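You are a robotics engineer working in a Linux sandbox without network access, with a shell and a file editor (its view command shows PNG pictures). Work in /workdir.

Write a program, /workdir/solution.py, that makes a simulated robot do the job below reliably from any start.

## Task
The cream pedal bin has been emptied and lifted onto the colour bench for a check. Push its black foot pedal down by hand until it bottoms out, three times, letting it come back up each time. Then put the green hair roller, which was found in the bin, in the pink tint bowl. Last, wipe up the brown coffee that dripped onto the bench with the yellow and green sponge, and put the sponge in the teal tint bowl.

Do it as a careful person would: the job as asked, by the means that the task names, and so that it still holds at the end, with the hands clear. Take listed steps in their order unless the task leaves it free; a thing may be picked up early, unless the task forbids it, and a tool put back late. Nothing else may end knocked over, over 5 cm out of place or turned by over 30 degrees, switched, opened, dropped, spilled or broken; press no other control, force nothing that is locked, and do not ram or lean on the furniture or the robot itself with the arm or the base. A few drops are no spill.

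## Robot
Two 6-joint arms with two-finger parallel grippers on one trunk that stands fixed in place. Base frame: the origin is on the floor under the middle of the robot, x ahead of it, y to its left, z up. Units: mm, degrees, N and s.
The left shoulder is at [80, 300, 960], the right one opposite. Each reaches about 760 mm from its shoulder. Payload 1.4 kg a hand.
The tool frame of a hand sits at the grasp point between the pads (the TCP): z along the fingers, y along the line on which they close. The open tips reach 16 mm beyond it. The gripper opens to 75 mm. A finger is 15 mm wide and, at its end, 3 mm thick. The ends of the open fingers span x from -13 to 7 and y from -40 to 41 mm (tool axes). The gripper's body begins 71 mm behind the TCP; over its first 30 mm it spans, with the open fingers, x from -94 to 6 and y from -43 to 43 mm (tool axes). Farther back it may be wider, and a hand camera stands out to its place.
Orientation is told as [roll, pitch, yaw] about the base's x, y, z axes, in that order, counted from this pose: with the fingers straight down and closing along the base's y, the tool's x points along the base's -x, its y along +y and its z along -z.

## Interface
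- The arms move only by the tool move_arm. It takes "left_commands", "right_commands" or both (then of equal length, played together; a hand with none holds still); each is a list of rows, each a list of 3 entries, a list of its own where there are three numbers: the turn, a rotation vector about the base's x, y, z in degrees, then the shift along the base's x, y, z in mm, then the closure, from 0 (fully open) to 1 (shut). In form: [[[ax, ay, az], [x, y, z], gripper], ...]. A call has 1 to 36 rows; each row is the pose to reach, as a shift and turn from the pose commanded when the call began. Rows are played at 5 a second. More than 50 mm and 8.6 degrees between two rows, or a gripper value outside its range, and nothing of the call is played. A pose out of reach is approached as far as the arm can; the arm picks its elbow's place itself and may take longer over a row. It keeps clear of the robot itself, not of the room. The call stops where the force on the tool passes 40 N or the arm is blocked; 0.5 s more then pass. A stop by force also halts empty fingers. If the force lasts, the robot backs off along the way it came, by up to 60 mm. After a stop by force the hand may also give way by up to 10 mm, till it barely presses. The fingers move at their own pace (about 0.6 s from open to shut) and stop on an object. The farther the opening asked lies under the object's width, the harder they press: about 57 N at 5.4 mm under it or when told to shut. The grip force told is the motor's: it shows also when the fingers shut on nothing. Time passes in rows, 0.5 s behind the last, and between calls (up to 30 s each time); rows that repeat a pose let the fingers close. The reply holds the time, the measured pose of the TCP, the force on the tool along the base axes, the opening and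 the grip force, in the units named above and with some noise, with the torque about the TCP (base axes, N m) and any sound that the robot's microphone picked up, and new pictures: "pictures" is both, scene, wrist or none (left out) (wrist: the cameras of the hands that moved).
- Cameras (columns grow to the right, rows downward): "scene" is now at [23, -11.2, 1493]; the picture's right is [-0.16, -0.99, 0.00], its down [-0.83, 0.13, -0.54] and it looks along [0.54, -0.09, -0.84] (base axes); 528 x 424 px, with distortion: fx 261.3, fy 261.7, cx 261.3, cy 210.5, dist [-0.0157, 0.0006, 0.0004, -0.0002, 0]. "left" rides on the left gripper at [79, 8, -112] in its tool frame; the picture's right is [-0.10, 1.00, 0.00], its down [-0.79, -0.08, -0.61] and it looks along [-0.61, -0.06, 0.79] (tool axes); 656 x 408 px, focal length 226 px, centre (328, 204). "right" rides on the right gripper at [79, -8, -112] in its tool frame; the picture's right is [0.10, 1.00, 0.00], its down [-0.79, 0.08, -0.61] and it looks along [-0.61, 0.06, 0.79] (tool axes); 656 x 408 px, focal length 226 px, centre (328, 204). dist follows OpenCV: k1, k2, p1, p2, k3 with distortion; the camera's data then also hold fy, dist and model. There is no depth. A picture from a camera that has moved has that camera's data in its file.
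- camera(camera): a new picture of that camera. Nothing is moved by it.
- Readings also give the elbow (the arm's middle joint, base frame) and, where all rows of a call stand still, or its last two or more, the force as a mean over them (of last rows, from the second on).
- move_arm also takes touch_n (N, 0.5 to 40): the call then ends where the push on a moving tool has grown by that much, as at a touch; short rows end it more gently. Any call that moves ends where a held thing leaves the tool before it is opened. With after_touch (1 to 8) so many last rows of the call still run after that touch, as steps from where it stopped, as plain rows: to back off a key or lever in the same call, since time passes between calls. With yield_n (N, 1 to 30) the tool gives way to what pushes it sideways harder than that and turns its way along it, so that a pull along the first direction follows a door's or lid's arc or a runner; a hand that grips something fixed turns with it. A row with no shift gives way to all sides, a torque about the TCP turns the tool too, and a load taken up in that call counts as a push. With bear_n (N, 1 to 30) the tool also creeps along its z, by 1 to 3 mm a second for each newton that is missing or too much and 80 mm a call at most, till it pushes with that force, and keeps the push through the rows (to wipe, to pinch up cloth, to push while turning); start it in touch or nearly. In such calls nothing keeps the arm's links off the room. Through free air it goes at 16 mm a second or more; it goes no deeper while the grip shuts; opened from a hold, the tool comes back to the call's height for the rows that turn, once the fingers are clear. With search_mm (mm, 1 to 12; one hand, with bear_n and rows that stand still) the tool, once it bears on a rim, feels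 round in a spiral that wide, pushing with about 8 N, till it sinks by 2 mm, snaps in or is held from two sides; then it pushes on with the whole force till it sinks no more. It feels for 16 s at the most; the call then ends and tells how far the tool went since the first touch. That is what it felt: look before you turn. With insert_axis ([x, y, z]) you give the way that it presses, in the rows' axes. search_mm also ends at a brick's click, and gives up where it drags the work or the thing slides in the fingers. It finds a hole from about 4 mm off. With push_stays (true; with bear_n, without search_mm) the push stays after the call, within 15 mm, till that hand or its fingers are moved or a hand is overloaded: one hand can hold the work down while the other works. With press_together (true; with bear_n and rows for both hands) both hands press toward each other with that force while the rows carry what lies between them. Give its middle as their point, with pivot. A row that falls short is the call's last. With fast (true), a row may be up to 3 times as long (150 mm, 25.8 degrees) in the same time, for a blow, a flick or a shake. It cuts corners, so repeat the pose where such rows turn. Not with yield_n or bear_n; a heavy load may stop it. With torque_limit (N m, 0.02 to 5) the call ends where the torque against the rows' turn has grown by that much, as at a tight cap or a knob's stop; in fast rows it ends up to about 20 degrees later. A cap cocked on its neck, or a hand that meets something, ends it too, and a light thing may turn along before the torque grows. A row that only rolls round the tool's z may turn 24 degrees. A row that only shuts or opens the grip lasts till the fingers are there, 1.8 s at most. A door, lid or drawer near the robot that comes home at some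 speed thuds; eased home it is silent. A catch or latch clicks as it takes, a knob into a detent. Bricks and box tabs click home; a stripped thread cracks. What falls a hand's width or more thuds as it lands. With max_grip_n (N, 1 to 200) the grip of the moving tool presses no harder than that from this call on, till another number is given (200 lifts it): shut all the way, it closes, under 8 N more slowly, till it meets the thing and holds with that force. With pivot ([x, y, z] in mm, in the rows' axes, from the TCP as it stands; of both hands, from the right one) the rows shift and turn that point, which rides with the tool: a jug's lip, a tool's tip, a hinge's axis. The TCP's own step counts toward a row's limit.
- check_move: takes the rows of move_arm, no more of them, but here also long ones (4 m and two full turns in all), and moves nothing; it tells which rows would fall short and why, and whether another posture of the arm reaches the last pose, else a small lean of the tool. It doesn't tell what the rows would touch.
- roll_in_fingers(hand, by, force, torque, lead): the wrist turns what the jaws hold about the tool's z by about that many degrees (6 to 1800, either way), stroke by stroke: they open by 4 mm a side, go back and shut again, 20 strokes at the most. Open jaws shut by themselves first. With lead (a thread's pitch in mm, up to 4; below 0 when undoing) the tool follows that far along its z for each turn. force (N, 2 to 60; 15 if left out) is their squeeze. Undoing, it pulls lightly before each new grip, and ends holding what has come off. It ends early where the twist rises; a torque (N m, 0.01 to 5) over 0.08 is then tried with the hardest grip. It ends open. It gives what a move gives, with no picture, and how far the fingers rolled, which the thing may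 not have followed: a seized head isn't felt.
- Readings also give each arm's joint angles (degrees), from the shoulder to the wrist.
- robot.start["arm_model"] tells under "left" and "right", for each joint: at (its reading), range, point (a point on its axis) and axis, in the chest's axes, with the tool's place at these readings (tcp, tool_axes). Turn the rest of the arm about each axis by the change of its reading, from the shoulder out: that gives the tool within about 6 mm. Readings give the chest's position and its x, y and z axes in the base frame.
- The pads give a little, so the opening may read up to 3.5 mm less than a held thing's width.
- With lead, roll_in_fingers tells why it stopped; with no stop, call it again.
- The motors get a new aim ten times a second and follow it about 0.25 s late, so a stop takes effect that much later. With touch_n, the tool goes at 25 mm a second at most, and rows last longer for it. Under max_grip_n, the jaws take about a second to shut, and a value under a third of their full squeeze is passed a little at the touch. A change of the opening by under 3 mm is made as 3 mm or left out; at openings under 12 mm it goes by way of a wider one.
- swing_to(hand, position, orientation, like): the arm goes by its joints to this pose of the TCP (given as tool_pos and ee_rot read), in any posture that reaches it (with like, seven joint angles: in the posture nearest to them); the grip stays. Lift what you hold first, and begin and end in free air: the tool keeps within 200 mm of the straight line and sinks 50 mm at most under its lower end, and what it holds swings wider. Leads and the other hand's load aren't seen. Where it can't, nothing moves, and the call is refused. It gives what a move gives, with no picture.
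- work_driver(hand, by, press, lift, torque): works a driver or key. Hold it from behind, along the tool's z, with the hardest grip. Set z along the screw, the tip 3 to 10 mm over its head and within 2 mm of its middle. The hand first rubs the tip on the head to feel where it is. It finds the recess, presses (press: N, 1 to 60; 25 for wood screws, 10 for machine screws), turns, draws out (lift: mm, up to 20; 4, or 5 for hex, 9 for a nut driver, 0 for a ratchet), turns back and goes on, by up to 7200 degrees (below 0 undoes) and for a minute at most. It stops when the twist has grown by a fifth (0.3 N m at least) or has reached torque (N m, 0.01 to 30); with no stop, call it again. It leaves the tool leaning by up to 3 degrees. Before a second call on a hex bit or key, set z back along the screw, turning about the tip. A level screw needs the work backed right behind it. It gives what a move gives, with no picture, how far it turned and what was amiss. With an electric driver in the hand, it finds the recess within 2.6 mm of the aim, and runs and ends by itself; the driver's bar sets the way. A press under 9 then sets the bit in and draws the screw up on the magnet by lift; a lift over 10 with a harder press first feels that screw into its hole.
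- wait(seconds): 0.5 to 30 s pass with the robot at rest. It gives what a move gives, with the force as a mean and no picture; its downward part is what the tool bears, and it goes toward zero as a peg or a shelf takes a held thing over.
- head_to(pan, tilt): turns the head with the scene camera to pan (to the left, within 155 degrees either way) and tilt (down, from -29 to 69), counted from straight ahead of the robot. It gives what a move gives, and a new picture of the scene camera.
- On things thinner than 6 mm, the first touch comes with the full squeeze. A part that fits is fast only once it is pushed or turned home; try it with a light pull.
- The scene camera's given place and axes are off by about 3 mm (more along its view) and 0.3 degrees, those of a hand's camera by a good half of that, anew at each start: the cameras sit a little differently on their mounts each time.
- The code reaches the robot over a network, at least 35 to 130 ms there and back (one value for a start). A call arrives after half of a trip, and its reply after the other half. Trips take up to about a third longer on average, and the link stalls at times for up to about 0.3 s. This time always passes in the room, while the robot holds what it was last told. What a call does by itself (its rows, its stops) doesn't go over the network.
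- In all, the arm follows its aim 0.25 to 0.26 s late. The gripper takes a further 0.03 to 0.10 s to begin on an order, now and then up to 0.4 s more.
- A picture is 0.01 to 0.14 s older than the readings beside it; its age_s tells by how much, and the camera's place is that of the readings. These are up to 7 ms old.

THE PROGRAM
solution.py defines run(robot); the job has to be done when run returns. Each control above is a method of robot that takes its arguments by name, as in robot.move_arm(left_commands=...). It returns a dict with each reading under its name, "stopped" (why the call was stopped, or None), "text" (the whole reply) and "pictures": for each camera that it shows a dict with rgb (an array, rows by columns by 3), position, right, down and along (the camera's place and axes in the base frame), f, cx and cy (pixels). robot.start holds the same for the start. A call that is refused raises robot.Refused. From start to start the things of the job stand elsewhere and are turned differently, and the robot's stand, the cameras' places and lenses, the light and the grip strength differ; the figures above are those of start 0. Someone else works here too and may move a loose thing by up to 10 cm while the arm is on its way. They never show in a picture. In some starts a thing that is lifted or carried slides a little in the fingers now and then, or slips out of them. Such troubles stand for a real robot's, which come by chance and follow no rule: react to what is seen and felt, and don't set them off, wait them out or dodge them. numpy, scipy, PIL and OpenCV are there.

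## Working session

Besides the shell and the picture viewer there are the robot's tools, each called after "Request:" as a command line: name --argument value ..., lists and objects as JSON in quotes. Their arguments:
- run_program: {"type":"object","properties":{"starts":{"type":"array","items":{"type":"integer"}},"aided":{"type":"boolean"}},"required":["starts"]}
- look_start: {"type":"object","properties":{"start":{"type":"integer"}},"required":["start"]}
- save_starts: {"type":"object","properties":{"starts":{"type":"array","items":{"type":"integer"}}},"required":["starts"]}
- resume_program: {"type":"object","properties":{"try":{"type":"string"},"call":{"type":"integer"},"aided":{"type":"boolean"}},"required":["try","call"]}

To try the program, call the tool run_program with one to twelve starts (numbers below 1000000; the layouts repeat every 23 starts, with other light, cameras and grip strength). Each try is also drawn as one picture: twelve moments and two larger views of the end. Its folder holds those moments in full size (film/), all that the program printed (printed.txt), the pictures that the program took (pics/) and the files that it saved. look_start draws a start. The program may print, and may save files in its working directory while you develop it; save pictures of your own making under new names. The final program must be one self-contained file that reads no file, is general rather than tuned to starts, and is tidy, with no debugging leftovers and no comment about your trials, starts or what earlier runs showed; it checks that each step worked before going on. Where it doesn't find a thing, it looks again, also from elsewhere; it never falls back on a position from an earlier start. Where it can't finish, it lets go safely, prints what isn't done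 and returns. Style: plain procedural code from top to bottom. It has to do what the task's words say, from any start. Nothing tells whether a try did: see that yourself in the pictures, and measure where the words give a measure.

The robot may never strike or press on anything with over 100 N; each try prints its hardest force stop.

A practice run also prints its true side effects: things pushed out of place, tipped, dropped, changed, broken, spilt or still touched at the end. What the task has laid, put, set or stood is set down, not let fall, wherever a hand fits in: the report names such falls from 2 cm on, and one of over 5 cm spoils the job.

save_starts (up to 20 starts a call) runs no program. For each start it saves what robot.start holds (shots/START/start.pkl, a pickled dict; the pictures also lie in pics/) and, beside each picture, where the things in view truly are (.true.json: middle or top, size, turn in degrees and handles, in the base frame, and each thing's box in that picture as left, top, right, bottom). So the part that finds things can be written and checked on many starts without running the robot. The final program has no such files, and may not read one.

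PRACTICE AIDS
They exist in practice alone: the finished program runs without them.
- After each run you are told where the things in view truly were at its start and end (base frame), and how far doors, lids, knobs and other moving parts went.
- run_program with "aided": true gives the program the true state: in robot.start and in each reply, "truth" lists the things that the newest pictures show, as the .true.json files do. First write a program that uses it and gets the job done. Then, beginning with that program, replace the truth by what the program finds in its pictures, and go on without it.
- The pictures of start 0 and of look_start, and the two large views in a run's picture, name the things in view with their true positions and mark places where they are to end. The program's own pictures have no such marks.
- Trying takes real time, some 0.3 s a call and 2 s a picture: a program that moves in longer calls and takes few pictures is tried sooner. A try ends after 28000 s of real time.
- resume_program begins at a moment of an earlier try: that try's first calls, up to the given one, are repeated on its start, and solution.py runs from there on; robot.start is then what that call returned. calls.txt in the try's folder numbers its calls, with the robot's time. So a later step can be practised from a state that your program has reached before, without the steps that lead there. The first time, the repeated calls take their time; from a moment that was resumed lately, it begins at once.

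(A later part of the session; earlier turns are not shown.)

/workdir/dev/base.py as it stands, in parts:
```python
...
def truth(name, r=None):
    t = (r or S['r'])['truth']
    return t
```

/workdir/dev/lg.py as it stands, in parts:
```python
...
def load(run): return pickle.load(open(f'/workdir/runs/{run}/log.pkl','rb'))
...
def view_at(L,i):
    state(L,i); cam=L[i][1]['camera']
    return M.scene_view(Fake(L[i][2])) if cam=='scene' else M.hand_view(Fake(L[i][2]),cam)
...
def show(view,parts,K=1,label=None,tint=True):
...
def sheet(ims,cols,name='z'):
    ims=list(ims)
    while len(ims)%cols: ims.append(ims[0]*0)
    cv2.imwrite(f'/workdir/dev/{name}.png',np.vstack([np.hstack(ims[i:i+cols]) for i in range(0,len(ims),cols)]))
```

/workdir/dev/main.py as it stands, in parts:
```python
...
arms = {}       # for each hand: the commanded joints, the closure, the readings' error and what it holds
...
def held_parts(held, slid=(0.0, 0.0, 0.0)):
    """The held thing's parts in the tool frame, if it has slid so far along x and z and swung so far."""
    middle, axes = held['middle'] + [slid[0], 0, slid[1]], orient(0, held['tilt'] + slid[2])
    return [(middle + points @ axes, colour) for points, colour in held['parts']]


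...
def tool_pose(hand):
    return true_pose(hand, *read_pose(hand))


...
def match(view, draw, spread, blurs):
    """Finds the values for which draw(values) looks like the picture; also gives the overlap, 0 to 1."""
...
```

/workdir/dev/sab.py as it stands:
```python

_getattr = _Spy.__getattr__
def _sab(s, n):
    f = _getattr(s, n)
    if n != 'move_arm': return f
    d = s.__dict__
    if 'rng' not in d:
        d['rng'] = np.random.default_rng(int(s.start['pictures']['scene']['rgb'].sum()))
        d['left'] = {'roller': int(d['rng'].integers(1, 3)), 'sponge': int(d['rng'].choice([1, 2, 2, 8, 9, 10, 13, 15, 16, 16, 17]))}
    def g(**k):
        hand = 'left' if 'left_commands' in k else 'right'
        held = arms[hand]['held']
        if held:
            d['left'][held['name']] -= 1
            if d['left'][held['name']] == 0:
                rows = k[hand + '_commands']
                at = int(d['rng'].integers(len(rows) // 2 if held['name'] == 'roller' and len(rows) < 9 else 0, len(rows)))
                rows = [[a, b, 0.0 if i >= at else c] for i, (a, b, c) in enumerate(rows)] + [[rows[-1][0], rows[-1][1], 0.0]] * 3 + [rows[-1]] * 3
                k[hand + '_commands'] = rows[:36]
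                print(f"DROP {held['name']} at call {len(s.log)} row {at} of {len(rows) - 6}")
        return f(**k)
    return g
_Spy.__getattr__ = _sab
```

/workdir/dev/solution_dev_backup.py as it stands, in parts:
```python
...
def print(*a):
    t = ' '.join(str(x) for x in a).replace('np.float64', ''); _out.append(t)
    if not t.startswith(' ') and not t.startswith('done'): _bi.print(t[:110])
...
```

```bash
cd /workdir && sed -n 800,1200p dev/main.py; cat dev/mk.sh
```

```text
            score = min(gap, 18) - cost - 0.2 * max(0, 30 - spare)
            if best is None or score > best['score']:
                best = dict(score=score, gap=gap, hand=hand, p=p, R=R, heading=heading, tilt=tilt)
                best['dev'] = lean, slide #DEV
    print('   grip plan', best and {k: v for k, v in best.items() if k != 'R'}) #DEV
    return best


def holding(hand):
    """Whether the fingers still press on what they took."""
    held = arms[hand]['held']
    if held and latest['reply'][hand + '_grasp_force'] < 3.0:
        print(f"the {held['name']} is not in the fingers")
        arms[hand]['held'] = None
    return arms[hand]['held'] is not None


def sits_well(robot, hand):
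    """Looks at how the held thing sits in the fingers and notes a slide. False if it hangs askew."""
    view, held = hand_view(robot, hand), arms[hand]['held']
    p, R = tool_pose(hand)
    draw = lambda slid: [(p + points @ R.T, colour) for points, colour in held_parts(held, slid)]
    slid, overlap = match(view, draw, np.array([2.0, 2.0, 2.0]), [10, 3])
    print(f"   sits {overlap:.2f} slid {slid.round(1)} middle {held['middle'].round(1)} tilt {held['tilt']:.0f} grip {opening_now(hand)} {latest['reply'][hand + '_grasp_force']}") #DEV
    if (overlap < 0.6 or held['name'] == 'sponge' and abs(slid[2]) > 12) and latest['regrips'] < 3:
        print(f"the {held['name']} hangs askew")
        latest['regrips'] += 1
        return False
    held['middle'] = held['middle'] + [slid[0], 0, slid[1]]
    return True


def carrying_pose(hand, middle, heading, extra_tilt=0.0):
    """The tool pose that brings the middle of the held thing to a point, level or with its far end raised."""
    R = orient(heading, arms[hand]['held']['tilt'] + extra_tilt)
    return middle - R @ arms[hand]['held']['middle'], R


def let_go(robot, hand, opening=FULL_OPENING):
    """Opens the fingers where they are and lifts them away."""
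    arms[hand]['held'] = None
    move(robot, hand, [arms[hand]['aim']], rest=4, opening=opening)
    rise(robot, hand, tool_pose(hand)[0][2] + 30, 6.0)
    rise(robot, hand, HOVER + 10)


def take(robot, name, grip):
    """Goes down on the thing, correcting by the hand's camera, grips it and lifts it."""
    hand, p, R, thing = grip['hand'], grip['p'], grip['R'], world[name]
    shape = SHAPES[thing['shape']]
    above = p + (BENCH + shape['height'] + 24 - p[2]) * way_out(R)
    if not (travel(robot, hand, np.r_[(p - 25 * level(grip['heading']))[:2], HOVER], R, FULL_OPENING)
            and sight(robot, hand, name) and home_in(robot, hand, name, above, R, 5.5)):
        return False
    for within in (None, 3.5, 2.5):
        if not (reach(robot, hand, p, R, 6.0, within) and sight(robot, hand, name, first=False)):
            return False
        miss = tool_pose(hand)[0] - p
        print('   miss', (miss @ orient(grip['heading'], 0) * [-1, 1, -1]).round(1)) #DEV
        if abs(miss @ R[:, 1]) > 6 + (60 - shape['width']) / 4:
            return False
        if np.linalg.norm(miss) < 5 and miss[2] < 2.5:
            break
    if np.linalg.norm(miss) > 11 or miss[2] > 6:
        return False
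    middle = np.r_[thing['at'], BENCH + shape['height'] / 2]
    turn = Rot.from_euler('z', -grip['heading'], degrees=True).as_matrix()
    parts = [((placed(points, thing['at'], thing['yaw']) - middle) @ turn.T, colour)
             for points, colour in shape['parts']]
    move(robot, hand, [arms[hand]['aim']], rest=8, opening=shape['pinch'], max_grip_n=shape['squeeze'])
    arms[hand]['held'] = dict(name=name, shape=shape, parts=parts, tilt=grip['tilt'],
                              middle=(middle - p - miss) @ R * [1, 0, 1])
    if name == 'sponge' and sponge_under_pedal() and holding(hand):
        away = np.r_[thing['at'] - world['bin']['at'], 0]
        reach(robot, hand, tool_pose(hand)[0] + 40 * away / np.linalg.norm(away), R, 6.0)
    del world[name]
    if holding(hand):
        rise(robot, hand, p[2] + BOWL_HEIGHT + 18)
    if not holding(hand):
        let_go(robot, hand)
    elif not sits_well(robot, hand):
        set_on_bench(robot, hand)
    return holding(hand)


def set_on_bench(robot, hand):
    """Sets the held thing down on a bare spot from which it is easy to take again."""
    held, view, obstacles = arms[hand]['held'], latest['survey'], solids()
    taker, half = CARRIER[held['name']], held['shape']['height'] / 2
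    best = None
    for spot in level_grid(np.arange(380., 620, 15), np.arange(-400., 460, 20), BENCH).reshape(-1, 3):
        bare = sample(view, view['bare'], placed(rings((30, 0), (60, 0), (80, 0)), spot, 0)).mean()
        for swing in (0, -30, 30, -60, 60) if bare > 0.75 else ():
            heading = bearing(taker, spot) + swing
            p, R = carrying_pose(hand, spot + half * UP, heading)
            poses = joints_for(hand, p, R), joints_for(hand, p + 75 * UP, R), joints_for(taker, p, orient(heading, 40))
            if min(spare_reach(q) for q in poses) < 20:
                continue
            score = (min(clearance(hand, poses[0], FULL_OPENING, obstacles), 35) + 150 * bare
                     - 0.1 * abs(swing) - 0.04 * np.linalg.norm(p - tool_pose(hand)[0]))
            if best is None or score > best[0]:
                best = score, p, R
    if best:
        _, p, R = best
        rise(robot, hand, p[2] + BOWL_HEIGHT + 18)
        travel(robot, hand, p + (BOWL_HEIGHT + 18) * UP, R)
    if holding(hand):
        p, R = tool_pose(hand)
        p[2] = max(p[2] + BENCH - held_points(hand, p, R)[:, 2].min(), BENCH + 20)
        if reach(robot, hand, p + 14 * UP, R, 10.0, 6.0):
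            reach(robot, hand, p - 2 * UP, R, 4.0)
    let_go(robot, hand)


def move_aside(robot, name, least_gap=-np.inf):
    """Moves a thing to a better spot, if either hand has a grip with that much room. False if none has."""
    grip = plan_grip(name, SIDE, range(10, 46, 5), 30)
    if grip is None or grip['gap'] < least_gap:
        return False
    if take(robot, name, grip):
        set_on_bench(robot, grip['hand'])
    return True


def fetch(robot, name, tilts, best_tilt):
    """Takes the thing with the hand that is to carry it; one that lies awkwardly is only moved to a better spot."""
    grip = plan_grip(name, [CARRIER[name]], tilts, best_tilt)
    if grip is None:
        move_aside(robot, name)
        return False
    return not (grip['gap'] < 5 and move_aside(robot, name, grip['gap'] + 3)) and take(robot, name, grip)


def bowl_pose(hand, name, heading, short, above_rim=None):
    """The least tilted tool pose in reach at which the held thing rests in the bowl, or is that far above its rim."""
    middle = np.r_[world[name]['at'], BENCH]
    for extra_tilt in range(0, 41, 2):
        p, R = carrying_pose(hand, middle - short * level(heading), heading, extra_tilt)
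        points = held_points(hand, p, R) - middle
        floor = np.interp(np.hypot(*points.T[:2]), *BOWL_INSIDE) if above_rim is None else BOWL_HEIGHT + above_rim
        camera = p + R @ BODY_BALLS[-1, :3] - middle
        p = p + max((floor - points[:, 2]).max(), BODY_BALLS[-1, 3] + 10 - camera[2]) * UP
        if spare_reach(joints_for(hand, p, R)) > 8:
            return p, R, extra_tilt
    return None


def plan_bowl(hand, name):
    """The heading, and how far short of the bowl's middle, that suit best to set the held thing in."""
    obstacles, rim = solids(but=[name]), placed(rings((BOWL_RADIUS, BOWL_HEIGHT)), world[name]['at'], 0)
    best = None
    for swing, short in product((0, -10, 10, -20, 20, -35, 35), (-4, 0, 4, 8, 14, 22)):
        heading = bearing(hand, world[name]['at']) + swing
        poses = [bowl_pose(hand, name, heading, short, above_rim) for above_rim in (None, 24)]
        if None in poses:
            continue
        p, R, extra_tilt = poses[0]
        gap = min(min(clearance(hand, joints_for(hand, *pose[:2]), FULL_OPENING, obstacles) for pose in poses),
                  np.linalg.norm(rim - p - R @ BODY_BALLS[-1, :3], axis=1).min() - 26)
        score = min(gap, 15) - 0.5 * (p[2] - BENCH) - 0.1 * extra_tilt - 0.06 * abs(swing) - 0.5 * abs(short)
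        if best is None or score > best[0]:
            best = score, heading, short
            dev = swing, short, extra_tilt, poses[1][2], round(gap), p.round() #DEV
    print('   bowl plan', best and dev) #DEV
    return best and best[1:]


def find_again(robot, hand, name):
    """Carries the held thing out of the way and looks for a bowl that has been moved."""
    x, y = world[name]['at']
    spot = np.array([max(x - 150, 480), y + 180 * SIDE[hand], BENCH + 110])
    travel(robot, hand, *carrying_pose(hand, spot, bearing(hand, spot)))
    world[name] = find(scene_view(robot), name) or world[name]


def put_in_bowl(robot, hand, name):
    """Carries the held thing over the bowl, centres it by the hand's camera, lowers it and lets go."""
    for _ in range(3):
        plan = holding(hand) and sits_well(robot, hand) and plan_bowl(hand, name)
        if not plan:
            break
        p, R, _ = bowl_pose(hand, name, *plan, above_rim=24)
        stand_off = 50 if arms[hand]['held']['name'] == 'sponge' else 0     # the sponge would hide the bowl
        if not (travel(robot, hand, p - stand_off * level(plan[0]) + 6 * UP, R) and holding(hand)):
            continue
        if not sight(robot, hand, name):
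            find_again(robot, hand, name)
            continue
        plan = plan_bowl(hand, name)
        if not plan:
            break
        over, low = bowl_pose(hand, name, *plan, above_rim=24)[:2], bowl_pose(hand, name, *plan)[:2]
        if not (home_in(robot, hand, name, *over, 9.0) and holding(hand)):
            continue
        if reach(robot, hand, low[0] + 20 * UP, low[1], 7.0, 6.0) and reach(robot, hand, *low, 4.0) and holding(hand):
            let_go(robot, hand, min(arms[hand]['held']['shape']['width'] + 20, 70))
    if holding(hand):
        set_on_bench(robot, hand)


def lies_in(name, bowl_name):
    """Whether the last survey shows the thing inside the bowl's rim."""
    view = latest['survey']
    rim = project(view, placed(rings((BOWL_RADIUS + 2, BOWL_HEIGHT)), world[bowl_name]['at'], 0))
    inside = cv2.fillConvexPoly(np.zeros(view['known'].shape, np.uint8), np.rint(rim).astype(np.int32), 1)
    for blob in blobs(np.any([view[colour] for _, colour in SHAPES[name]['parts']], 0)):
        share = inside[blob[:, 1], blob[:, 0]]
        if share.sum(): print('   lies_in', name, share.mean(), share.sum() / inside.sum()) #DEV
        if share.mean() > 0.75 and share.sum() / inside.sum() > (0.2 if name == 'sponge' else 0.04):
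            return True
    return False


# ---------------------------------------------------------------- the roller

def roller_to_bowl(robot):
    for _ in range(7):
        if survey(robot, ['pink bowl']) and lies_in('roller', 'pink bowl'):
            return True
        if ('roller' in world or survey(robot, ['roller'])) and 'pink bowl' in world:
            if fetch(robot, 'roller', range(15, 56, 5), 30):
                put_in_bowl(robot, CARRIER['roller'], 'pink bowl')
    return survey(robot, ['pink bowl']) and lies_in('roller', 'pink bowl')


# ---------------------------------------------------------------- the coffee

def stains(view, coffee):
    """The bench points around the patch that still look brown; None if the patch is partly hidden."""
    middle = coffee.mean(0)
    radius = np.linalg.norm(coffee - middle, axis=1).max() + 20
    grid = level_grid(*(np.arange(k - radius - 20, k + radius + 20, 3) for k in middle[:2]), BENCH)
    distance, visible = np.linalg.norm(grid - middle, axis=2), sample(view, view['known'], grid)
    if not visible[distance < radius - 15].all():
        return None
    tone = sample(view, view['tone'], grid)
    bench = visible & (sample(view, view['bare'] | view['brown'], grid) | (distance < radius - 15))
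    brownness = np.where(bench, 1 - tone[..., 2] / (tone[..., 0] + 0.01), 0)
    brownness = np.where(bench, brownness - np.median(brownness[bench & (distance > radius - 10)]), 0)
    brownness = cv2.GaussianBlur(brownness, (0, 0), 1.5)
    overexposed = np.percentile(sample(view, view['rgb'], grid)[bench][:, 0], 80) > 252    # shade then looks warm
    print('   brownness', brownness[distance < radius].max().round(3), visible[distance < radius].mean(), overexposed) #DEV
    return grid[(brownness > (0.07 if overexposed else 0.035)) & (distance < radius)]


def coffee_left(robot, hand, coffee):
    """Moves the sponge aside and gives what is left of the coffee; all of it, if that can't be seen."""
    for aside in (90, 140):
        spot = coffee.mean(0) + [-20, np.ptp(coffee, axis=0).max() / 2 + aside, 60]
        travel(robot, hand, *carrying_pose(hand, spot, bearing(hand, spot)))
        left = stains(scene_view(robot), coffee) if holding(hand) else coffee
        if left is not None:
            return left
    return coffee


def wipe(robot, hand, coffee):
    """Presses the sponge on the bench and strokes it to and fro over the points, lane by lane."""
    obstacles, half = solids(), arms[hand]['held']['shape']['height'] / 2
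    best = None
    for swing in (0, -15, 15, -30, 30, -45, 45, -60, 60):
        heading = bearing(hand, coffee.mean(0)) + swing
        ahead, aside = level(heading), level(heading + 90)
        near, far = (coffee @ ahead).min(), (coffee @ ahead).max()
        spread = max((far - near) / 2 - 24, 8)
        lanes = (near + far) / 2 + np.array([0, 0, -1, -1, 1, 1]) * spread
        ends = (coffee @ aside).max() + 14, (coffee @ aside).min() - 14
        corners = [lane * ahead + ends[(k + end) % 2] * aside + (BENCH + half) * UP
                   for k, lane in enumerate(lanes) for end in (0, 1)]
        poses = [carrying_pose(hand, corner, heading) for corner in corners]
        qs = [joints_for(hand, p, R) for p, R in poses]
        gap = min(clearance(hand, q, opening_now(hand), obstacles) for q in qs)
        score = min(gap, 30) - 0.1 * abs(swing) - max(0, 20 - min(spare_reach(q) for q in qs))
        if best is None or score > best[0]:
            best = score, [p for p, _ in poses], poses[0][1]
            dev = swing, round(gap), (far - near).round(), np.ptp(ends).round() #DEV
    print('   wipe plan', dev) #DEV
    _, points, R = best
    if not (travel(robot, hand, points[0] + 45 * UP, R) and reach(robot, hand, points[0] + 8 * UP, R, 10.0)):
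        return
    q = joints_within_reach(hand, points[0], R)
    if not (move(robot, hand, [q + give(hand, q, -4.0 * UP)], 6.0, rest=1) and holding(hand)):
        return
    height = tool_pose(hand)[0][2]
    print('   wipe height', height - points[0][2]) #DEV
    goals = []
    for start, end in zip(points, points[1:]):
        way = end - start
        if np.linalg.norm(way) > 1:
            force = WIPE_FORCE * (0.5 * way / np.linalg.norm(way) - UP)
            for point in np.linspace(start, end, 3):
                q = joints_within_reach(hand, np.r_[point[:2], height], R)
                goals.append(q + give(hand, q, force))
    if move(robot, hand, goals, 14.0):
        reach(robot, hand, np.r_[points[-1][:2], height + 45], R)


def wipe_and_put_away(robot):
    """Whether the bench is clean, and whether the sponge lies in the teal bowl."""
    survey(robot, ['coffee', 'teal bowl', 'sponge'])
    hand, coffee = CARRIER['sponge'], latest['coffee']
    left, rounds, put_away = coffee, 0, False
    for _ in range(7):
        if ('sponge' in world or survey(robot, ['sponge'])) and fetch(robot, 'sponge', (30, 35, 40, 45), 40):
            while left is not None and len(left) and rounds < 6 and holding(hand):
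                rounds += 1
                wipe(robot, hand, left)
                if holding(hand) and rounds > 1:
                    left = coffee_left(robot, hand, coffee)
            if holding(hand) and 'teal bowl' in world:
                put_in_bowl(robot, hand, 'teal bowl')
            elif holding(hand):
                set_on_bench(robot, hand)
        put_away = survey(robot, ['teal bowl']) and lies_in('sponge', 'teal bowl')
        if put_away:
            break
    left = None if coffee is None else stains(latest['survey'], coffee)
    return left is not None and not len(left), put_away


# ---------------------------------------------------------------- the job

def run(robot):
    for table in (world, arms, latest):
        table.clear()
    latest.update(reply=robot.start, head=None, coffee=None, regrips=0)
    for hand in SIDE:
        arms[hand] = dict(shift=np.zeros(3), turn=np.eye(3), doubts=0, trim=np.zeros(6),
                          closure=0.0, held=None, parked=False)
        arms[hand]['aim'] = joints_now(hand)
    done = dict.fromkeys(['press the pedal three times', 'put the roller in the pink bowl',
                          'wipe up the coffee', 'put the sponge in the teal bowl'], False)
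    try:
        done['press the pedal three times'] = press_pedal(robot)
        done['put the roller in the pink bowl'] = roller_to_bowl(robot)
        done['wipe up the coffee'], done['put the sponge in the teal bowl'] = wipe_and_put_away(robot)
    except robot.Refused as refusal:
        print('a call was refused:', refusal)
    for hand in SIDE:
        if holding(hand):
            set_on_bench(robot, hand)
        park(robot, hand)
    for step, finished in done.items():
        print('done:' if finished else 'NOT DONE:', step)
cd /workdir
if [ "$1" = final ]; then grep -v '#DEV$' dev/main.py > solution.py
elif [ "$1" = sab ]; then cat dev/main.py dev/wrap.py dev/sab.py > solution.py
else cat dev/main.py dev/wrap.py > solution.py; fi
```

```bash
cd /workdir && ls runs | tail -15; cat runs/017_start60/dev.txt 2>/dev/null | cut -c1-200 | tail -90
```

```text
016_start52
016_start53
016_start56
017_start56
017_start57
017_start58
017_start59
017_start60
017_start61
017_start63
017_start65
017_start66
017_start67
017_start68
017_start79
   push 20.0 [ -5.   0. -24.] [2.0, 2.2, 15.7] heard: click [6.5]
   push 23.0 [ -7.  -1. -30.] [-1.0, 1.0, 23.8]  [6.5]
   push 26.0 [ -8.  -1. -36.] [-1.1, 1.4, 26.9]  [6.5]
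      call 49 109.3 ['heard: thud']
   grip plan {'score': (13.05), 'gap': (19.215699347668984), 'hand': 'right', 'p': array([512.96490644, -19.21164879, 893.        ]), 'heading': (46.79435415343594), 'tilt': 45, 'dev': (0, 0)}
   sight roller overlap 0.94 shift [13.3  4.5 -5.3] turn [-6.8  0.5  2.7] dyaw -0.6
   sight roller overlap 0.94 shift [12.9  2.4 -5.7] turn [-6.8  0.5  2.7] dyaw -0.2
   sight roller overlap 0.94 shift [11.8 -0.4 -6. ] turn [-6.7  0.5  2.7] dyaw -0.1
   miss [-2.9 -0.7  0.8]
      T 63 136.9 hair roller [506, -21, 888] 0
      T 64 139.2 hair roller [506, -19, 957] 0
   sits 0.96 slid [-0.5 -1.1  0.6] middle [2.4 0.  6.5] tilt 45 grip 38.2 10.7
   sits 0.96 slid [ 0.1 -0.3  0.4] middle [2.  0.  5.4] tilt 45 grip 38.2 10.7
   bowl plan (0, 0, 0, 0, 35, array([ 568., -260.,  897.]))
      T 67 143.0 hair roller [561, -256, 971] 5
   sight pink bowl overlap 0.98 shift [ 6.4  0.6 -2.7] turn [-3.8  1.6  2.8] dyaw -0.6
   bowl plan (0, 0, 0, 0, 35, array([ 568., -260.,  897.]))
      T 69 144.3 hair roller [565, -262, 965] 3
   sight pink bowl overlap 0.98 shift [ 6.6 -1.7 -2.2] turn [-3.8  1.7  2.8] dyaw -0.3
      T 71 147.0 hair roller [564, -260, 910] 4
      T 72 148.9 hair roller [566, -258, 893] 3
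      T 72 148.9 pink [551, -273, 888] 0
      T 73 150.8 hair roller [565, -258, 891] 0
   lies_in roller 1.0 0.12195121951219512
   grip plan {'score': (6.54482356555964), 'gap': (13.113218930368658), 'hand': 'left', 'p': array([481.47025627, 133.57509294, 880.        ]), 'heading': (11.812889560626173), 'tilt': 40, 'dev': (0, 
   sight sponge overlap 0.96 shift [11.5  4.1 -5. ] turn [-1.5 -1.   2.5] dyaw -0.0
   sight sponge overlap 0.96 shift [12.3  3.9 -3.1] turn [-1.7 -0.4  2.7] dyaw -0.0
   sight sponge overlap 0.96 shift [12.   6.3 -1.4] turn [-1.9 -0.1  3. ] dyaw -0.0
   miss [0.8 2.  2.3]
      T 85 176.7 sponge [490, 133, 877] None
   pedal gap 16.6
      T 86 178.8 sponge [491, 133, 912] None
left arm: stopped in row 5 (left hand): the held thing left the tool; the commanded pose is now the measured one
      T 87 181.4 sponge [480, 139, 962] None
   sits 0.82 slid [ 0.1 11.  -0.6] middle [-7.6 -0.  14.6] tilt 40 grip 33.2 9.6
   wipe plan (0, 42, (76.0), (92.0))
      T 89 185.1 sponge [524, 367, 928] None
      T 90 186.8 sponge [524, 370, 895] None
      T 91 188.9 sponge [514, 368, 878] None
left arm: stopped in row 6 (left hand): the held thing left the tool; the commanded pose is now the measured one
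      T 92 190.3 sponge [509, 367, 879] None
      T 93 192.9 sponge [497, 365, 930] None
   wipe plan (0, 42, (76.0), (92.0))
      T 94 194.4 sponge [521, 369, 930] None
      T 95 196.1 sponge [524, 370, 894] None
      T 96 198.5 sponge [516, 369, 878] None
left arm: stopped in row 6 (left hand): the held thing left the tool; the commanded pose is now the measured one
      T 97 199.8 sponge [511, 368, 879] None
      T 98 202.5 sponge [499, 365, 930] None
      T 99 204.3 sponge [506, 448, 930] None
   brownness 0.59 1.0 False
   wipe plan (0, 30, (98.0), (102.0))
      T 101 206.6 sponge [525, 375, 932] None
      T 102 208.3 sponge [528, 374, 894] None
      T 103 211.2 sponge [521, 372, 878] None
left arm: stopped in row 6 (left hand): the held thing left the tool; the commanded pose is now the measured one
      T 104 212.9 sponge [513, 370, 885] None
      T 105 215.6 sponge [500, 368, 936] None
      T 106 217.4 sponge [509, 451, 935] None
   brownness 0.595 1.0 False
   wipe plan (0, 31, (98.0), (100.0))
      T 108 219.5 sponge [526, 376, 932] None
      T 109 221.1 sponge [528, 373, 894] None
      T 110 223.0 sponge [519, 370, 878] None
   wipe height -6.008215699569064
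      T 111 230.8 sponge [502, 277, 877] None
      T 112 238.7 sponge [549, 354, 877] None
      T 113 239.6 sponge [547, 367, 877] None
      T 114 241.5 sponge [539, 372, 879] None
left arm: stopped in row 5 (left hand): the held thing left the tool; the commanded pose is now the measured one
      T 115 244.2 sponge [527, 370, 929] None
      T 116 246.0 sponge [507, 450, 926] None
   brownness 0.019 1.0 False
   sits 0.81 slid [-1.7  5.2  0.3] middle [-7.5  0.  25.6] tilt 40 grip 33.2 9.6
   bowl plan (0, 0, 0, 4, 34, array([685., 278., 914.]))
      T 119 250.1 sponge [643, 276, 977] None
   sight teal bowl overlap 0.92 shift [10.9  8.3  1.7] turn [-2.8  0.7  2.7] dyaw 1.2
   bowl plan (0, 0, 0, 4, 34, array([685., 278., 914.]))
      T 121 252.2 sponge [693, 272, 967] None
   sight teal bowl overlap 0.97 shift [13.   9.5  2.2] turn [-3.1  0.7  2.5] dyaw 5.8
      T 123 254.5 sponge [692, 272, 922] None
      T 124 255.9 sponge [692, 272, 896] None
      T 125 257.8 sponge [693, 271, 897] None
   lies_in sponge 1.0 0.4680511182108626
   brownness 0.004 1.0 False
done: press the pedal three times
done: put the roller in the pink bowl
done: wipe up the coffee
done: put the sponge in the teal bowl
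 cpu 12
```

```bash
cd /workdir && cat dev/lg.py; cat dev/wrap.py; grep -h "arm:" runs/01[3-7]*/dev.txt | cut -c1-120 | sort | uniq -c | sort -rn | head -20
```

```text
import pickle,sys,numpy as np,cv2
sys.path.insert(0,'/workdir/dev')
import main as M
from main import *
from lay import layout
np.set_printoptions(precision=1,suppress=True,linewidth=200)
class Fake:
    def __init__(s,r): s.r=r
    def camera(s,camera): return s.r
def load(run): return pickle.load(open(f'/workdir/runs/{run}/log.pkl','rb'))
def state(L,i):
    j=max(k for k in range(i+1) if 'left_tool_pos' in L[k][2])
    M.latest['reply']=L[j][2]; M.world.clear(); M.world.update(L[i][3]); M.arms.clear(); M.arms.update(L[i][4])
def view_at(L,i):
    state(L,i); cam=L[i][1]['camera']
    return M.scene_view(Fake(L[i][2])) if cam=='scene' else M.hand_view(Fake(L[i][2]),cam)
def cams(L,which): return [i for i,e in enumerate(L) if e[0]=='camera' and e[1]['camera'] in which]
def parts_of(thing,view=None,x=None):
    d=[(placed(p,thing['at'],thing['yaw']),c) for p,c in M.SHAPES[thing['shape']]['parts']]
    if x is None or not len(x): return d
    t=view['tcp']; T=Rot.from_rotvec(x[3:6],degrees=True).as_matrix()
    return [(t+(p-t-x[:3])@T,c) for p,c in d]
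def show(view,parts,K=1,label=None,tint=True):
    im=view['rgb'][:,:,::-1].copy()
    im[~view['known']]=(im[~view['known']]*.6+[60,0,0]).astype(np.uint8)
    for c,col in (('green',(0,255,0)),('yellow',(0,255,255)),('teal',(255,255,0)),('pink',(255,0,255)),('dark',(255,160,80)),('black',(255,160,80))):
        if tint and any(k==c for _,k in parts): m=view[c]&view['known']; im[m]=(im[m]*.65+np.array(col)*.35).astype(np.uint8)
    im=cv2.resize(im,None,fx=K,fy=K,interpolation=cv2.INTER_CUBIC)
    for P,c in parts:
        h=cv2.convexHull((((project(view,P)+.5)*K-.5).clip(-5000,5000)*8).astype(np.int32))
        cv2.polylines(im,[h],True,(0,0,255),1,cv2.LINE_AA,3)
    if label: cv2.putText(im,str(label),(3,18),0,.6,(0,255,255),2)
    return im
def sheet(ims,cols,name='z'):
    ims=list(ims)
    while len(ims)%cols: ims.append(ims[0]*0)
    cv2.imwrite(f'/workdir/dev/{name}.png',np.vstack([np.hstack(ims[i:i+cols]) for i in range(0,len(ims),cols)]))


import pickle as _pk, time as _tm, builtins as _bi
_run = run
_out = []
def print(*a):
    t = ' '.join(str(x) for x in a).replace('np.float64', ''); _out.append(t)
    if not t.startswith(' ') and not t.startswith('done'): _bi.print(t[:110])
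class _Spy:
    def __init__(s, r): s.r = r; s.start = r.start; s.Refused = r.Refused; s.log = [('start', {}, r.start, {}, {})]; s.truth = {}
    def __getattr__(s, n):
        def f(**k):
            r = getattr(s.r, n)(**k)
            s.log.append((n, k, r, {a: dict(b) for a, b in world.items()}, _pk.loads(_pk.dumps(arms))))
            for t in r.get('truth') or []:
                if t['name'] in ('sponge', 'hair roller', 'tint bowl'):
                    key = t['name'] if t['name'] != 'tint bowl' else 'pink' if t['centre'][1] < -50 else 'teal' if t['centre'][1] < 360 and abs(t['yaw'] + 90) > 1 else None
                    c = ([int(v) for v in t['centre']], t.get('tilt'))
                    if key and s.truth.get(key) != c: print('      T', len(s.log) - 1, r.get('time'), key, *c)
                    s.truth[key] = c
            if 'heard' in r['text'] and n != 'camera': print('      call', len(s.log) - 1, r.get('time'), [l for l in r['text'].splitlines() if l.startswith('heard')])
            return r
        return f
def run(robot):
    s = _Spy(robot); t = _tm.process_time(); _out.clear()
    try: _run(s)
    finally:
        _pk.dump(s.log, open('log.pkl', 'wb')); print(' cpu', round(_tm.process_time() - t)); open('dev.txt', 'w').write('\n'.join(_out) + '\n')
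      4 left arm: stopped in row 6 (left hand): the held thing left the tool; the commanded pose is now the measured one
      3 right arm: stopped in row 4 (right hand): the arm was blocked (hand on something outside); the commanded pose is now the
      3 left arm: stopped in row 4 (left hand): the held thing left the tool; the commanded pose is now the measured one
      2 left arm: stopped in row 5 (left hand): the held thing left the tool; the commanded pose is now the measured one
      1 left arm: stopped in row 4 (left hand): the arm was blocked (hand on something outside); the commanded pose is now the m
      1 left arm: stopped in row 13 (left hand): the held thing left the tool; the commanded pose is now the measured one
```

```bash
cd /workdir && export OMP_NUM_THREADS=1 && python - <<'EOF'
import sys; sys.path.insert(0,'dev')
from lg import *
import glob
for run in sorted(glob.glob('runs/01[3-7]_start*')):
    t=open(run+'/dev.txt').read() if __import__('os').path.exists(run+'/dev.txt') else ''
    if 'left the tool' not in t: continue
    print(run)
    L=load(run.split('/')[1])
    for i,e in enumerate(L):
        if e[0]=='move_arm' and e[2].get('stopped') and 'left the tool' in e[2]['stopped']:
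            for j in (i-1,i,i+1):
                r=L[j][2]
                if 'left_tool_pos' not in r: continue
                sp=[t for t in r.get('truth') or [] if t['name']=='sponge']
                print('  ',j,L[j][0],r['left_tool_pos'],r['left_opening'],r['left_grasp_force'],r['left_ft_force'],sp and np.round(sp[0]['centre']), 'STOP' if r.get('stopped') else '')
            print()
EOF
```

```text
runs/015_start55
   13 move_arm [552.1, 96.9, 886.0] 32.9 8.7 [0.5, 0.3, 0.1] [554.  85. 878.] STOP
   14 move_arm [540.6, 100.9, 932.9] 32.8 8.1 [2.4, -0.8, -2.8] [543.  88. 921.] 

runs/016_start47
   118 move_arm [715.1, 221.4, 923.6] 30.9 3.0 [2.0, 0.7, 0.7] [722. 219. 897.] STOP
   119 move_arm [703.7, 222.8, 979.6] 30.9 3.0 [-1.5, 0.8, 0.9] [714. 221. 954.] 

runs/016_start49
   110 move_arm [490.0, 33.3, 888.2] 33.8 8.7 [-0.6, 1.0, 1.6] [491.  27. 878.] STOP
   111 move_arm [480.8, 37.5, 939.2] 32.5 8.9 [-0.2, 0.1, -1.1] [483.  31. 927.] 

runs/016_start56
   228 move_arm [603.6, 253.4, 900.9] 31.8 10.1 [0.5, 1.1, 3.2] [608. 256. 877.] 
   229 move_arm [603.3, 254.5, 916.6] 31.8 8.9 [0.5, -0.4, -0.1] [608. 256. 890.] STOP
   230 move_arm [591.6, 255.5, 965.0] 31.8 8.9 [-0.3, -0.1, -2.5] [596. 257. 937.] 

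runs/017_start57
   94 move_arm [522.8, 332.8, 896.6] 32.3 9.3 [-0.2, -0.2, 1.4] [527. 334. 893.] 
   95 move_arm [516.7, 332.4, 882.8] 33.1 9.5 [0.0, -0.3, 2.8] [521. 333. 880.] STOP
   96 move_arm [504.8, 331.1, 933.3] 33.0 9.9 [-0.3, -0.1, -1.8] [508. 333. 928.] 

runs/017_start60
   85 move_arm [471.1, 127.9, 884.4] 32.5 11.4 [0.4, 0.9, 2.0] [490. 133. 877.] 
   86 move_arm [471.6, 129.1, 922.6] 33.2 9.5 [0.0, -0.3, -0.3] [491. 133. 912.] STOP
   87 move_arm [461.5, 134.7, 973.7] 33.2 9.6 [1.2, -0.6, -2.5] [480. 139. 962.] 

   90 move_arm [504.0, 370.3, 903.6] 33.2 9.5 [-4.2, -1.1, 0.5] [524. 370. 895.] 
   91 move_arm [494.1, 368.2, 886.2] 33.5 9.9 [1.6, 0.4, 1.6] [514. 368. 878.] STOP
   92 move_arm [489.8, 366.8, 888.7] 33.2 9.5 [0.0, -0.1, -0.1] [509. 367. 879.] STOP

   91 move_arm [494.1, 368.2, 886.2] 33.5 9.9 [1.6, 0.4, 1.6] [514. 368. 878.] STOP
   92 move_arm [489.8, 366.8, 888.7] 33.2 9.5 [0.0, -0.1, -0.1] [509. 367. 879.] STOP
   93 move_arm [478.0, 365.6, 941.1] 33.2 10.0 [0.6, -0.1, -3.0] [497. 365. 930.] 

   95 move_arm [503.5, 370.5, 903.0] 33.2 9.4 [1.0, -0.5, 1.5] [524. 370. 894.] 
   96 move_arm [495.8, 368.5, 886.2] 33.5 10.3 [-0.2, -0.2, 3.2] [516. 369. 878.] STOP
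   97 move_arm [491.9, 367.2, 888.6] 33.2 9.8 [0.3, 0.6, 0.8] [511. 368. 879.] STOP

   96 move_arm [495.8, 368.5, 886.2] 33.5 10.3 [-0.2, -0.2, 3.2] [516. 369. 878.] STOP
   97 move_arm [491.9, 367.2, 888.6] 33.2 9.8 [0.3, 0.6, 0.8] [511. 368. 879.] STOP
   98 move_arm [479.5, 365.0, 940.9] 33.2 9.8 [-0.1, -0.1, -2.1] [499. 365. 930.] 

   102 move_arm [508.4, 372.1, 902.5] 33.2 9.5 [-0.2, -0.2, 1.6] [528. 374. 894.] 
   103 move_arm [501.3, 370.6, 886.8] 30.8 11.8 [-3.1, -0.1, 0.4] [521. 372. 878.] STOP
   104 move_arm [493.3, 370.3, 894.7] 33.2 9.5 [1.0, -0.2, 0.9] [513. 370. 885.] STOP

   103 move_arm [501.3, 370.6, 886.8] 30.8 11.8 [-3.1, -0.1, 0.4] [521. 372. 878.] STOP
   104 move_arm [493.3, 370.3, 894.7] 33.2 9.5 [1.0, -0.2, 0.9] [513. 370. 885.] STOP
   105 move_arm [481.5, 366.9, 947.1] 33.2 9.4 [-1.1, -0.3, -4.2] [500. 368. 936.] 

   113 move_arm [526.1, 370.2, 881.0] 32.5 10.8 [0.3, -3.0, 4.9] [547. 367. 877.] 
   114 move_arm [520.0, 371.9, 889.9] 33.2 9.5 [-0.1, 0.9, -0.7] [539. 372. 879.] STOP
   115 move_arm [507.6, 369.9, 940.7] 33.2 9.6 [-1.1, -0.6, -2.8] [527. 370. 929.] 
```

```bash
cd /workdir && export OMP_NUM_THREADS=1 && cat > dev/sitchk.py <<'EOF'
import sys; sys.path.insert(0,'dev')
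from lg import *
import glob,os
rows=[]
for run in sorted(glob.glob('runs/01[67]_start*')):
    if not os.path.exists(run+'/log.pkl'): continue
    L=load(run.split('/')[1]); first={}; truth={}
    for i,e in enumerate(L):
        for t in e[2].get('truth') or []: truth[t['name']]=t
        for hand in ('left','right'):
            held=e[4].get(hand,{}).get('held')
            if not held: first.pop(hand,None); continue
            first.setdefault(hand,held['middle'].copy())
            if e[0]=='camera' and e[1]['camera']==hand and i+1<len(L):
                nxt=L[i+1][4][hand]['held']
                if not nxt or np.allclose(nxt['middle'],held['middle']): continue
                view=view_at(L,i); p,R=tool_pose(hand)
                h0=dict(held,middle=first[hand])
                draw=lambda slid:[(p+pts@R.T,c) for pts,c in held_parts(h0,slid)]
                slid,ov=match(view,draw,np.array([2.,2,2]),[10,3])
                tm=(np.array(truth['sponge' if held['name']=='sponge' else 'hair roller']['centre'])-p)@R
                print(run[5:],i,held['name'],'first',first[hand][::2],'acc',nxt['middle'][::2],'nonacc',first[hand][::2]+slid[:2],'true',tm[::2],round(ov,2))
                rows.append((held['name']=='sponge',*(first[hand][::2]-tm[::2]),*(nxt['middle'][::2]-tm[::2]),*(first[hand][::2]+slid[:2]-tm[::2])))
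rows=np.array(rows)
for k in (0,1):
    r=rows[rows[:,0]==k,1:]; print(k,len(r),'mean',r.mean(0),'rms',np.sqrt((r**2).mean(0)),'max',np.abs(r).max(0))
EOF
python dev/sitchk.py | grep -v roller | tail -70
```

```text
016_start47 98 sponge first [1.4 1.8] acc [ 2.5 11.1] nonacc [ 2.5 11.1] true [ 8.  -0.1] 0.79
016_start47 113 sponge first [1.4 1.8] acc [ 2.  13.2] nonacc [ 2.4 11.5] true [10.2 -2.1] 0.79
016_start47 120 sponge first [1.4 1.8] acc [21.4 23.1] nonacc [21.4 20.9] true [25.7 19.4] 0.85
016_start48 101 sponge first [4.1 3.7] acc [ 6.6 10.5] nonacc [ 6.6 10.5] true [4.  8.4] 0.82
016_start48 128 sponge first [2.7 2.1] acc [5.6 9.7] nonacc [5.6 9.7] true [6.1 4.8] 0.82
016_start48 138 sponge first [2.7 2.1] acc [ 5.1 11.1] nonacc [ 5.2 10.1] true [5.8 4.7] 0.81
016_start49 113 sponge first [7.2 5.4] acc [ 7.7 13.1] nonacc [ 7.7 13.1] true [8.7 9.8] 0.75
016_start49 130 sponge first [7.2 5.4] acc [ 9.3 15. ] nonacc [ 9.7 13.3] true [6.4 4.6] 0.73
016_start49 147 sponge first [2.2 1.5] acc [ 4.8 10.8] nonacc [ 4.8 10.8] true [5.1 4.7] 0.8
016_start49 148 sponge first [2.2 1.5] acc [ 4.2 12.3] nonacc [ 4.6 10.2] true [5.1 4.7] 0.8
016_start51 135 sponge first [2.9 4.3] acc [ 4.6 10.1] nonacc [ 4.6 10.1] true [10.7  3.8] 0.82
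016_start51 150 sponge first [2.9 4.3] acc [ 4.6 12.7] nonacc [ 4.6 11.8] true [4.4 8.1] 0.82
016_start52 96 sponge first [1.8 4.6] acc [ 4.  11.4] nonacc [ 4.  11.4] true [ 1.2 10.4] 0.81
016_start52 111 sponge first [1.8 4.6] acc [ 4.5 14.1] nonacc [ 4.6 13. ] true [5.3 4.6] 0.82
016_start53 144 sponge first [5.7 5.9] acc [ 5.6 12.3] nonacc [ 5.6 12.3] true [9.4 7.3] 0.83
016_start53 166 sponge first [4.8 1.4] acc [6.4 6.8] nonacc [6.4 6.8] true [7.6 3.3] 0.84
016_start53 183 sponge first [4.8 1.4] acc [5.4 9.3] nonacc [5.5 8.5] true [ 7.6 -5.3] 0.84
016_start56 110 sponge first [4.6 5.6] acc [ 5.2 12.8] nonacc [ 5.2 12.8] true [ 3.4 10. ] 0.73
016_start56 133 sponge first [3.9 2.3] acc [4.4 8.6] nonacc [4.4 8.6] true [8.4 3.7] 0.82
016_start56 150 sponge first [3.9 2.3] acc [-2.6 14.8] nonacc [-2.  13.3] true [ 0.3 -3.2] 0.78
016_start56 155 sponge first [3.9 2.3] acc [-3.3 14.9] nonacc [-1.5 11.2] true [-0.9 -0.1] 0.8
016_start56 161 sponge first [3.9 2.3] acc [-3.2 15.6] nonacc [-1.4 12. ] true [-4.1  0.7] 0.8
016_start56 192 sponge first [6.3 2.3] acc [9.  8.6] nonacc [9.  8.6] true [12.4  3.8] 0.82
016_start56 193 sponge first [6.3 2.3] acc [9.  9.5] nonacc [9.1 8.6] true [12.4  3.8] 0.82
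016_start56 200 sponge first [6.3 2.3] acc [ 8.4 10.5] nonacc [8.5 9.4] true [11.7  8. ] 0.83
016_start56 207 sponge first [6.3 2.3] acc [ 9.9 10.7] nonacc [10.1  9.5] true [12.6  5.2] 0.82
016_start56 231 sponge first [3.8 3.4] acc [ 5.4 10.3] nonacc [ 5.4 10.3] true [9.  5.5] 0.82
016_start56 232 sponge first [3.8 3.4] acc [ 5.4 11.8] nonacc [ 5.3 10.1] true [9.  5.5] 0.82
016_start56 239 sponge first [3.8 3.4] acc [ 7.2 12. ] nonacc [ 7.6 10.4] true [12.6  5.7] 0.84
016_start56 246 sponge first [3.8 3.4] acc [ 6.  11.4] nonacc [6.4 9.9] true [11.5  4.8] 0.84
016_start56 276 sponge first [ 0.1 -0.1] acc [2.9 8.8] nonacc [2.9 8.8] true [6.4 1.4] 0.81
016_start56 277 sponge first [ 0.1 -0.1] acc [ 2.4 10.6] nonacc [2.8 9.1] true [6.4 1.4] 0.81
016_start56 284 sponge first [ 0.1 -0.1] acc [ 2.2 11.6] nonacc [2.7 9.7] true [9.2 1.9] 0.82
016_start56 291 sponge first [ 0.1 -0.1] acc [ 1.8 11.4] nonacc [2.4 9. ] true [11.7 -0.5] 0.81
016_start56 323 sponge first [5. 4.] acc [ 4.6 10.5] nonacc [ 4.6 10.5] true [8.1 6.1] 0.81
016_start56 324 sponge first [5. 4.] acc [ 4.4 12.3] nonacc [ 4.8 10.8] true [8.1 6.1] 0.81
016_start56 331 sponge first [5. 4.] acc [ 4.1 12.1] nonacc [ 4.8 10.4] true [10.   4.6] 0.83
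016_start56 339 sponge first [5. 4.] acc [ 4.3 12.3] nonacc [ 5.  10.4] true [9.1 6.9] 0.83
016_start56 366 sponge first [1.1 2.9] acc [-2.5  9.1] nonacc [-2.5  9.1] true [1.3 0.1] 0.78
016_start56 367 sponge first [1.1 2.9] acc [-3.1 11.2] nonacc [-2.3  9.4] true [1.3 0.1] 0.78
016_start56 374 sponge first [1.1 2.9] acc [-3.1 11.4] nonacc [-2.   9.1] true [0.4 0.3] 0.8
016_start56 382 sponge first [1.1 2.9] acc [-2.7 12.6] nonacc [-1.7 10.4] true [1.1 2.6] 0.78
017_start56 103 sponge first [6.4 4.9] acc [ 6.6 11.4] nonacc [ 6.6 11.4] true [3.9 9.1] 0.71
017_start56 122 sponge first [3.6 1.7] acc [5.4 7.7] nonacc [5.4 7.7] true [8.1 3.6] 0.83
017_start56 139 sponge first [3.6 1.7] acc [5.1 9.1] nonacc [5.2 8.4] true [ 7.4 -5.6] 0.83
017_start57 92 sponge first [ 0.2 11.4] acc [ 0.5 18.8] nonacc [ 0.5 18.8] true [ 1.2 15.6] 0.73
017_start57 114 sponge first [ 0.2 11.4] acc [ 2.5 21.3] nonacc [ 3.  19.2] true [0.6 7.1] 0.71
017_start58 91 sponge first [3.6 2.3] acc [5.4 8.6] nonacc [5.4 8.6] true [8.1 3.5] 0.83
017_start58 106 sponge first [3.6 2.3] acc [ 5.6 10.7] nonacc [5.7 9.7] true [6.7 2.5] 0.83
017_start59 88 sponge first [3.4 5.1] acc [4.  9.2] nonacc [4.  9.2] true [5.5 4. ] 0.83
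017_start59 103 sponge first [3.4 5.1] acc [ 3.8 11. ] nonacc [ 4.  10.3] true [6.9 2. ] 0.84
017_start60 88 sponge first [-7.6 14.6] acc [-7.5 25.6] nonacc [-7.5 25.6] true [ 1.8 11.7] 0.82
017_start60 118 sponge first [-7.6 14.6] acc [-9.2 30.8] nonacc [-8.  27.6] true [-0.1 10.5] 0.8
017_start61 89 sponge first [2.8 3.6] acc [3.5 5.9] nonacc [3.5 5.9] true [-0.3  5.4] 0.83
017_start61 106 sponge first [2.8 3.6] acc [3.3 7.9] nonacc [3.4 7.5] true [-0.9  2.8] 0.83
017_start63 93 sponge first [6.6 5.8] acc [ 7.8 13.8] nonacc [ 7.8 13.8] true [ 6.9 11.2] 0.72
017_start63 108 sponge first [6.6 5.8] acc [ 8.4 18.2] nonacc [ 8.7 16.8] true [11.4 15.9] 0.72
017_start65 99 sponge first [5.4 2.7] acc [ 7.4 11.4] nonacc [ 7.4 11.4] true [9.5 3.6] 0.83
017_start65 114 sponge first [5.4 2.7] acc [ 7.9 13. ] nonacc [ 8.  11.7] true [9.2 4.7] 0.82
017_start66 95 sponge first [7.6 5. ] acc [ 7.9 12.4] nonacc [ 7.9 12.4] true [ 4.  10.6] 0.73
017_start66 110 sponge first [7.6 5. ] acc [ 8.3 14. ] nonacc [ 8.6 12.4] true [10.7  2.1] 0.71
017_start67 95 sponge first [4.2 4.1] acc [ 2.8 12. ] nonacc [ 2.8 12. ] true [8.2 2.6] 0.78
017_start67 110 sponge first [4.2 4.1] acc [ 2.2 16.5] nonacc [ 2.8 14.7] true [8.  3.5] 0.77
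017_start68 90 sponge first [3.  3.8] acc [3.3 8. ] nonacc [3.3 8. ] true [5.6 4.2] 0.83
017_start68 107 sponge first [3.  3.8] acc [2.8 9.2] nonacc [3.  8.4] true [ 5.5 -1.7] 0.84
017_start79 99 sponge first [7.5 5.4] acc [ 8.7 12.9] nonacc [ 8.7 12.9] true [13.4  4.5] 0.7
017_start79 127 sponge first [2.  3.4] acc [1.9 9.2] nonacc [1.9 9.2] true [3.  6.5] 0.82
017_start79 144 sponge first [2.  3.4] acc [ 2.5 10.2] nonacc [2.9 9.1] true [ 7.  -8.7] 0.82
0 48 mean [-1.   1.3 -2.4  2.2 -2.3  2. ] rms [3.5 2.6 4.1 3.7 4.  3.3] max [ 7.2  7.7 10.9  9.6 10.9  7.1]
1 70 mean [-3.3 -0.8 -2.5  7.6 -2.3  6.8] rms [5.5 4.1 3.9 8.9 3.7 7.9] max [24.4 17.5  9.9 20.3  9.3 17.8]
```

```bash
cd /workdir && export OMP_NUM_THREADS=1 && python - <<'EOF'
import sys; sys.path.insert(0,'dev')
from lg import *
ims=[]
for run,i in (('017_start60',88),('017_start65',99),('016_start47',120),('017_start57',92)):
    L=load(run); view=view_at(L,i); p,R=tool_pose('left'); held=M.arms['left']['held']
    ims.append(show(view,[(p+pts@R.T,c) for pts,c in held_parts(held)],1,run,tint=False))
sheet(ims,2)
EOF
```

```text
(no output)
```

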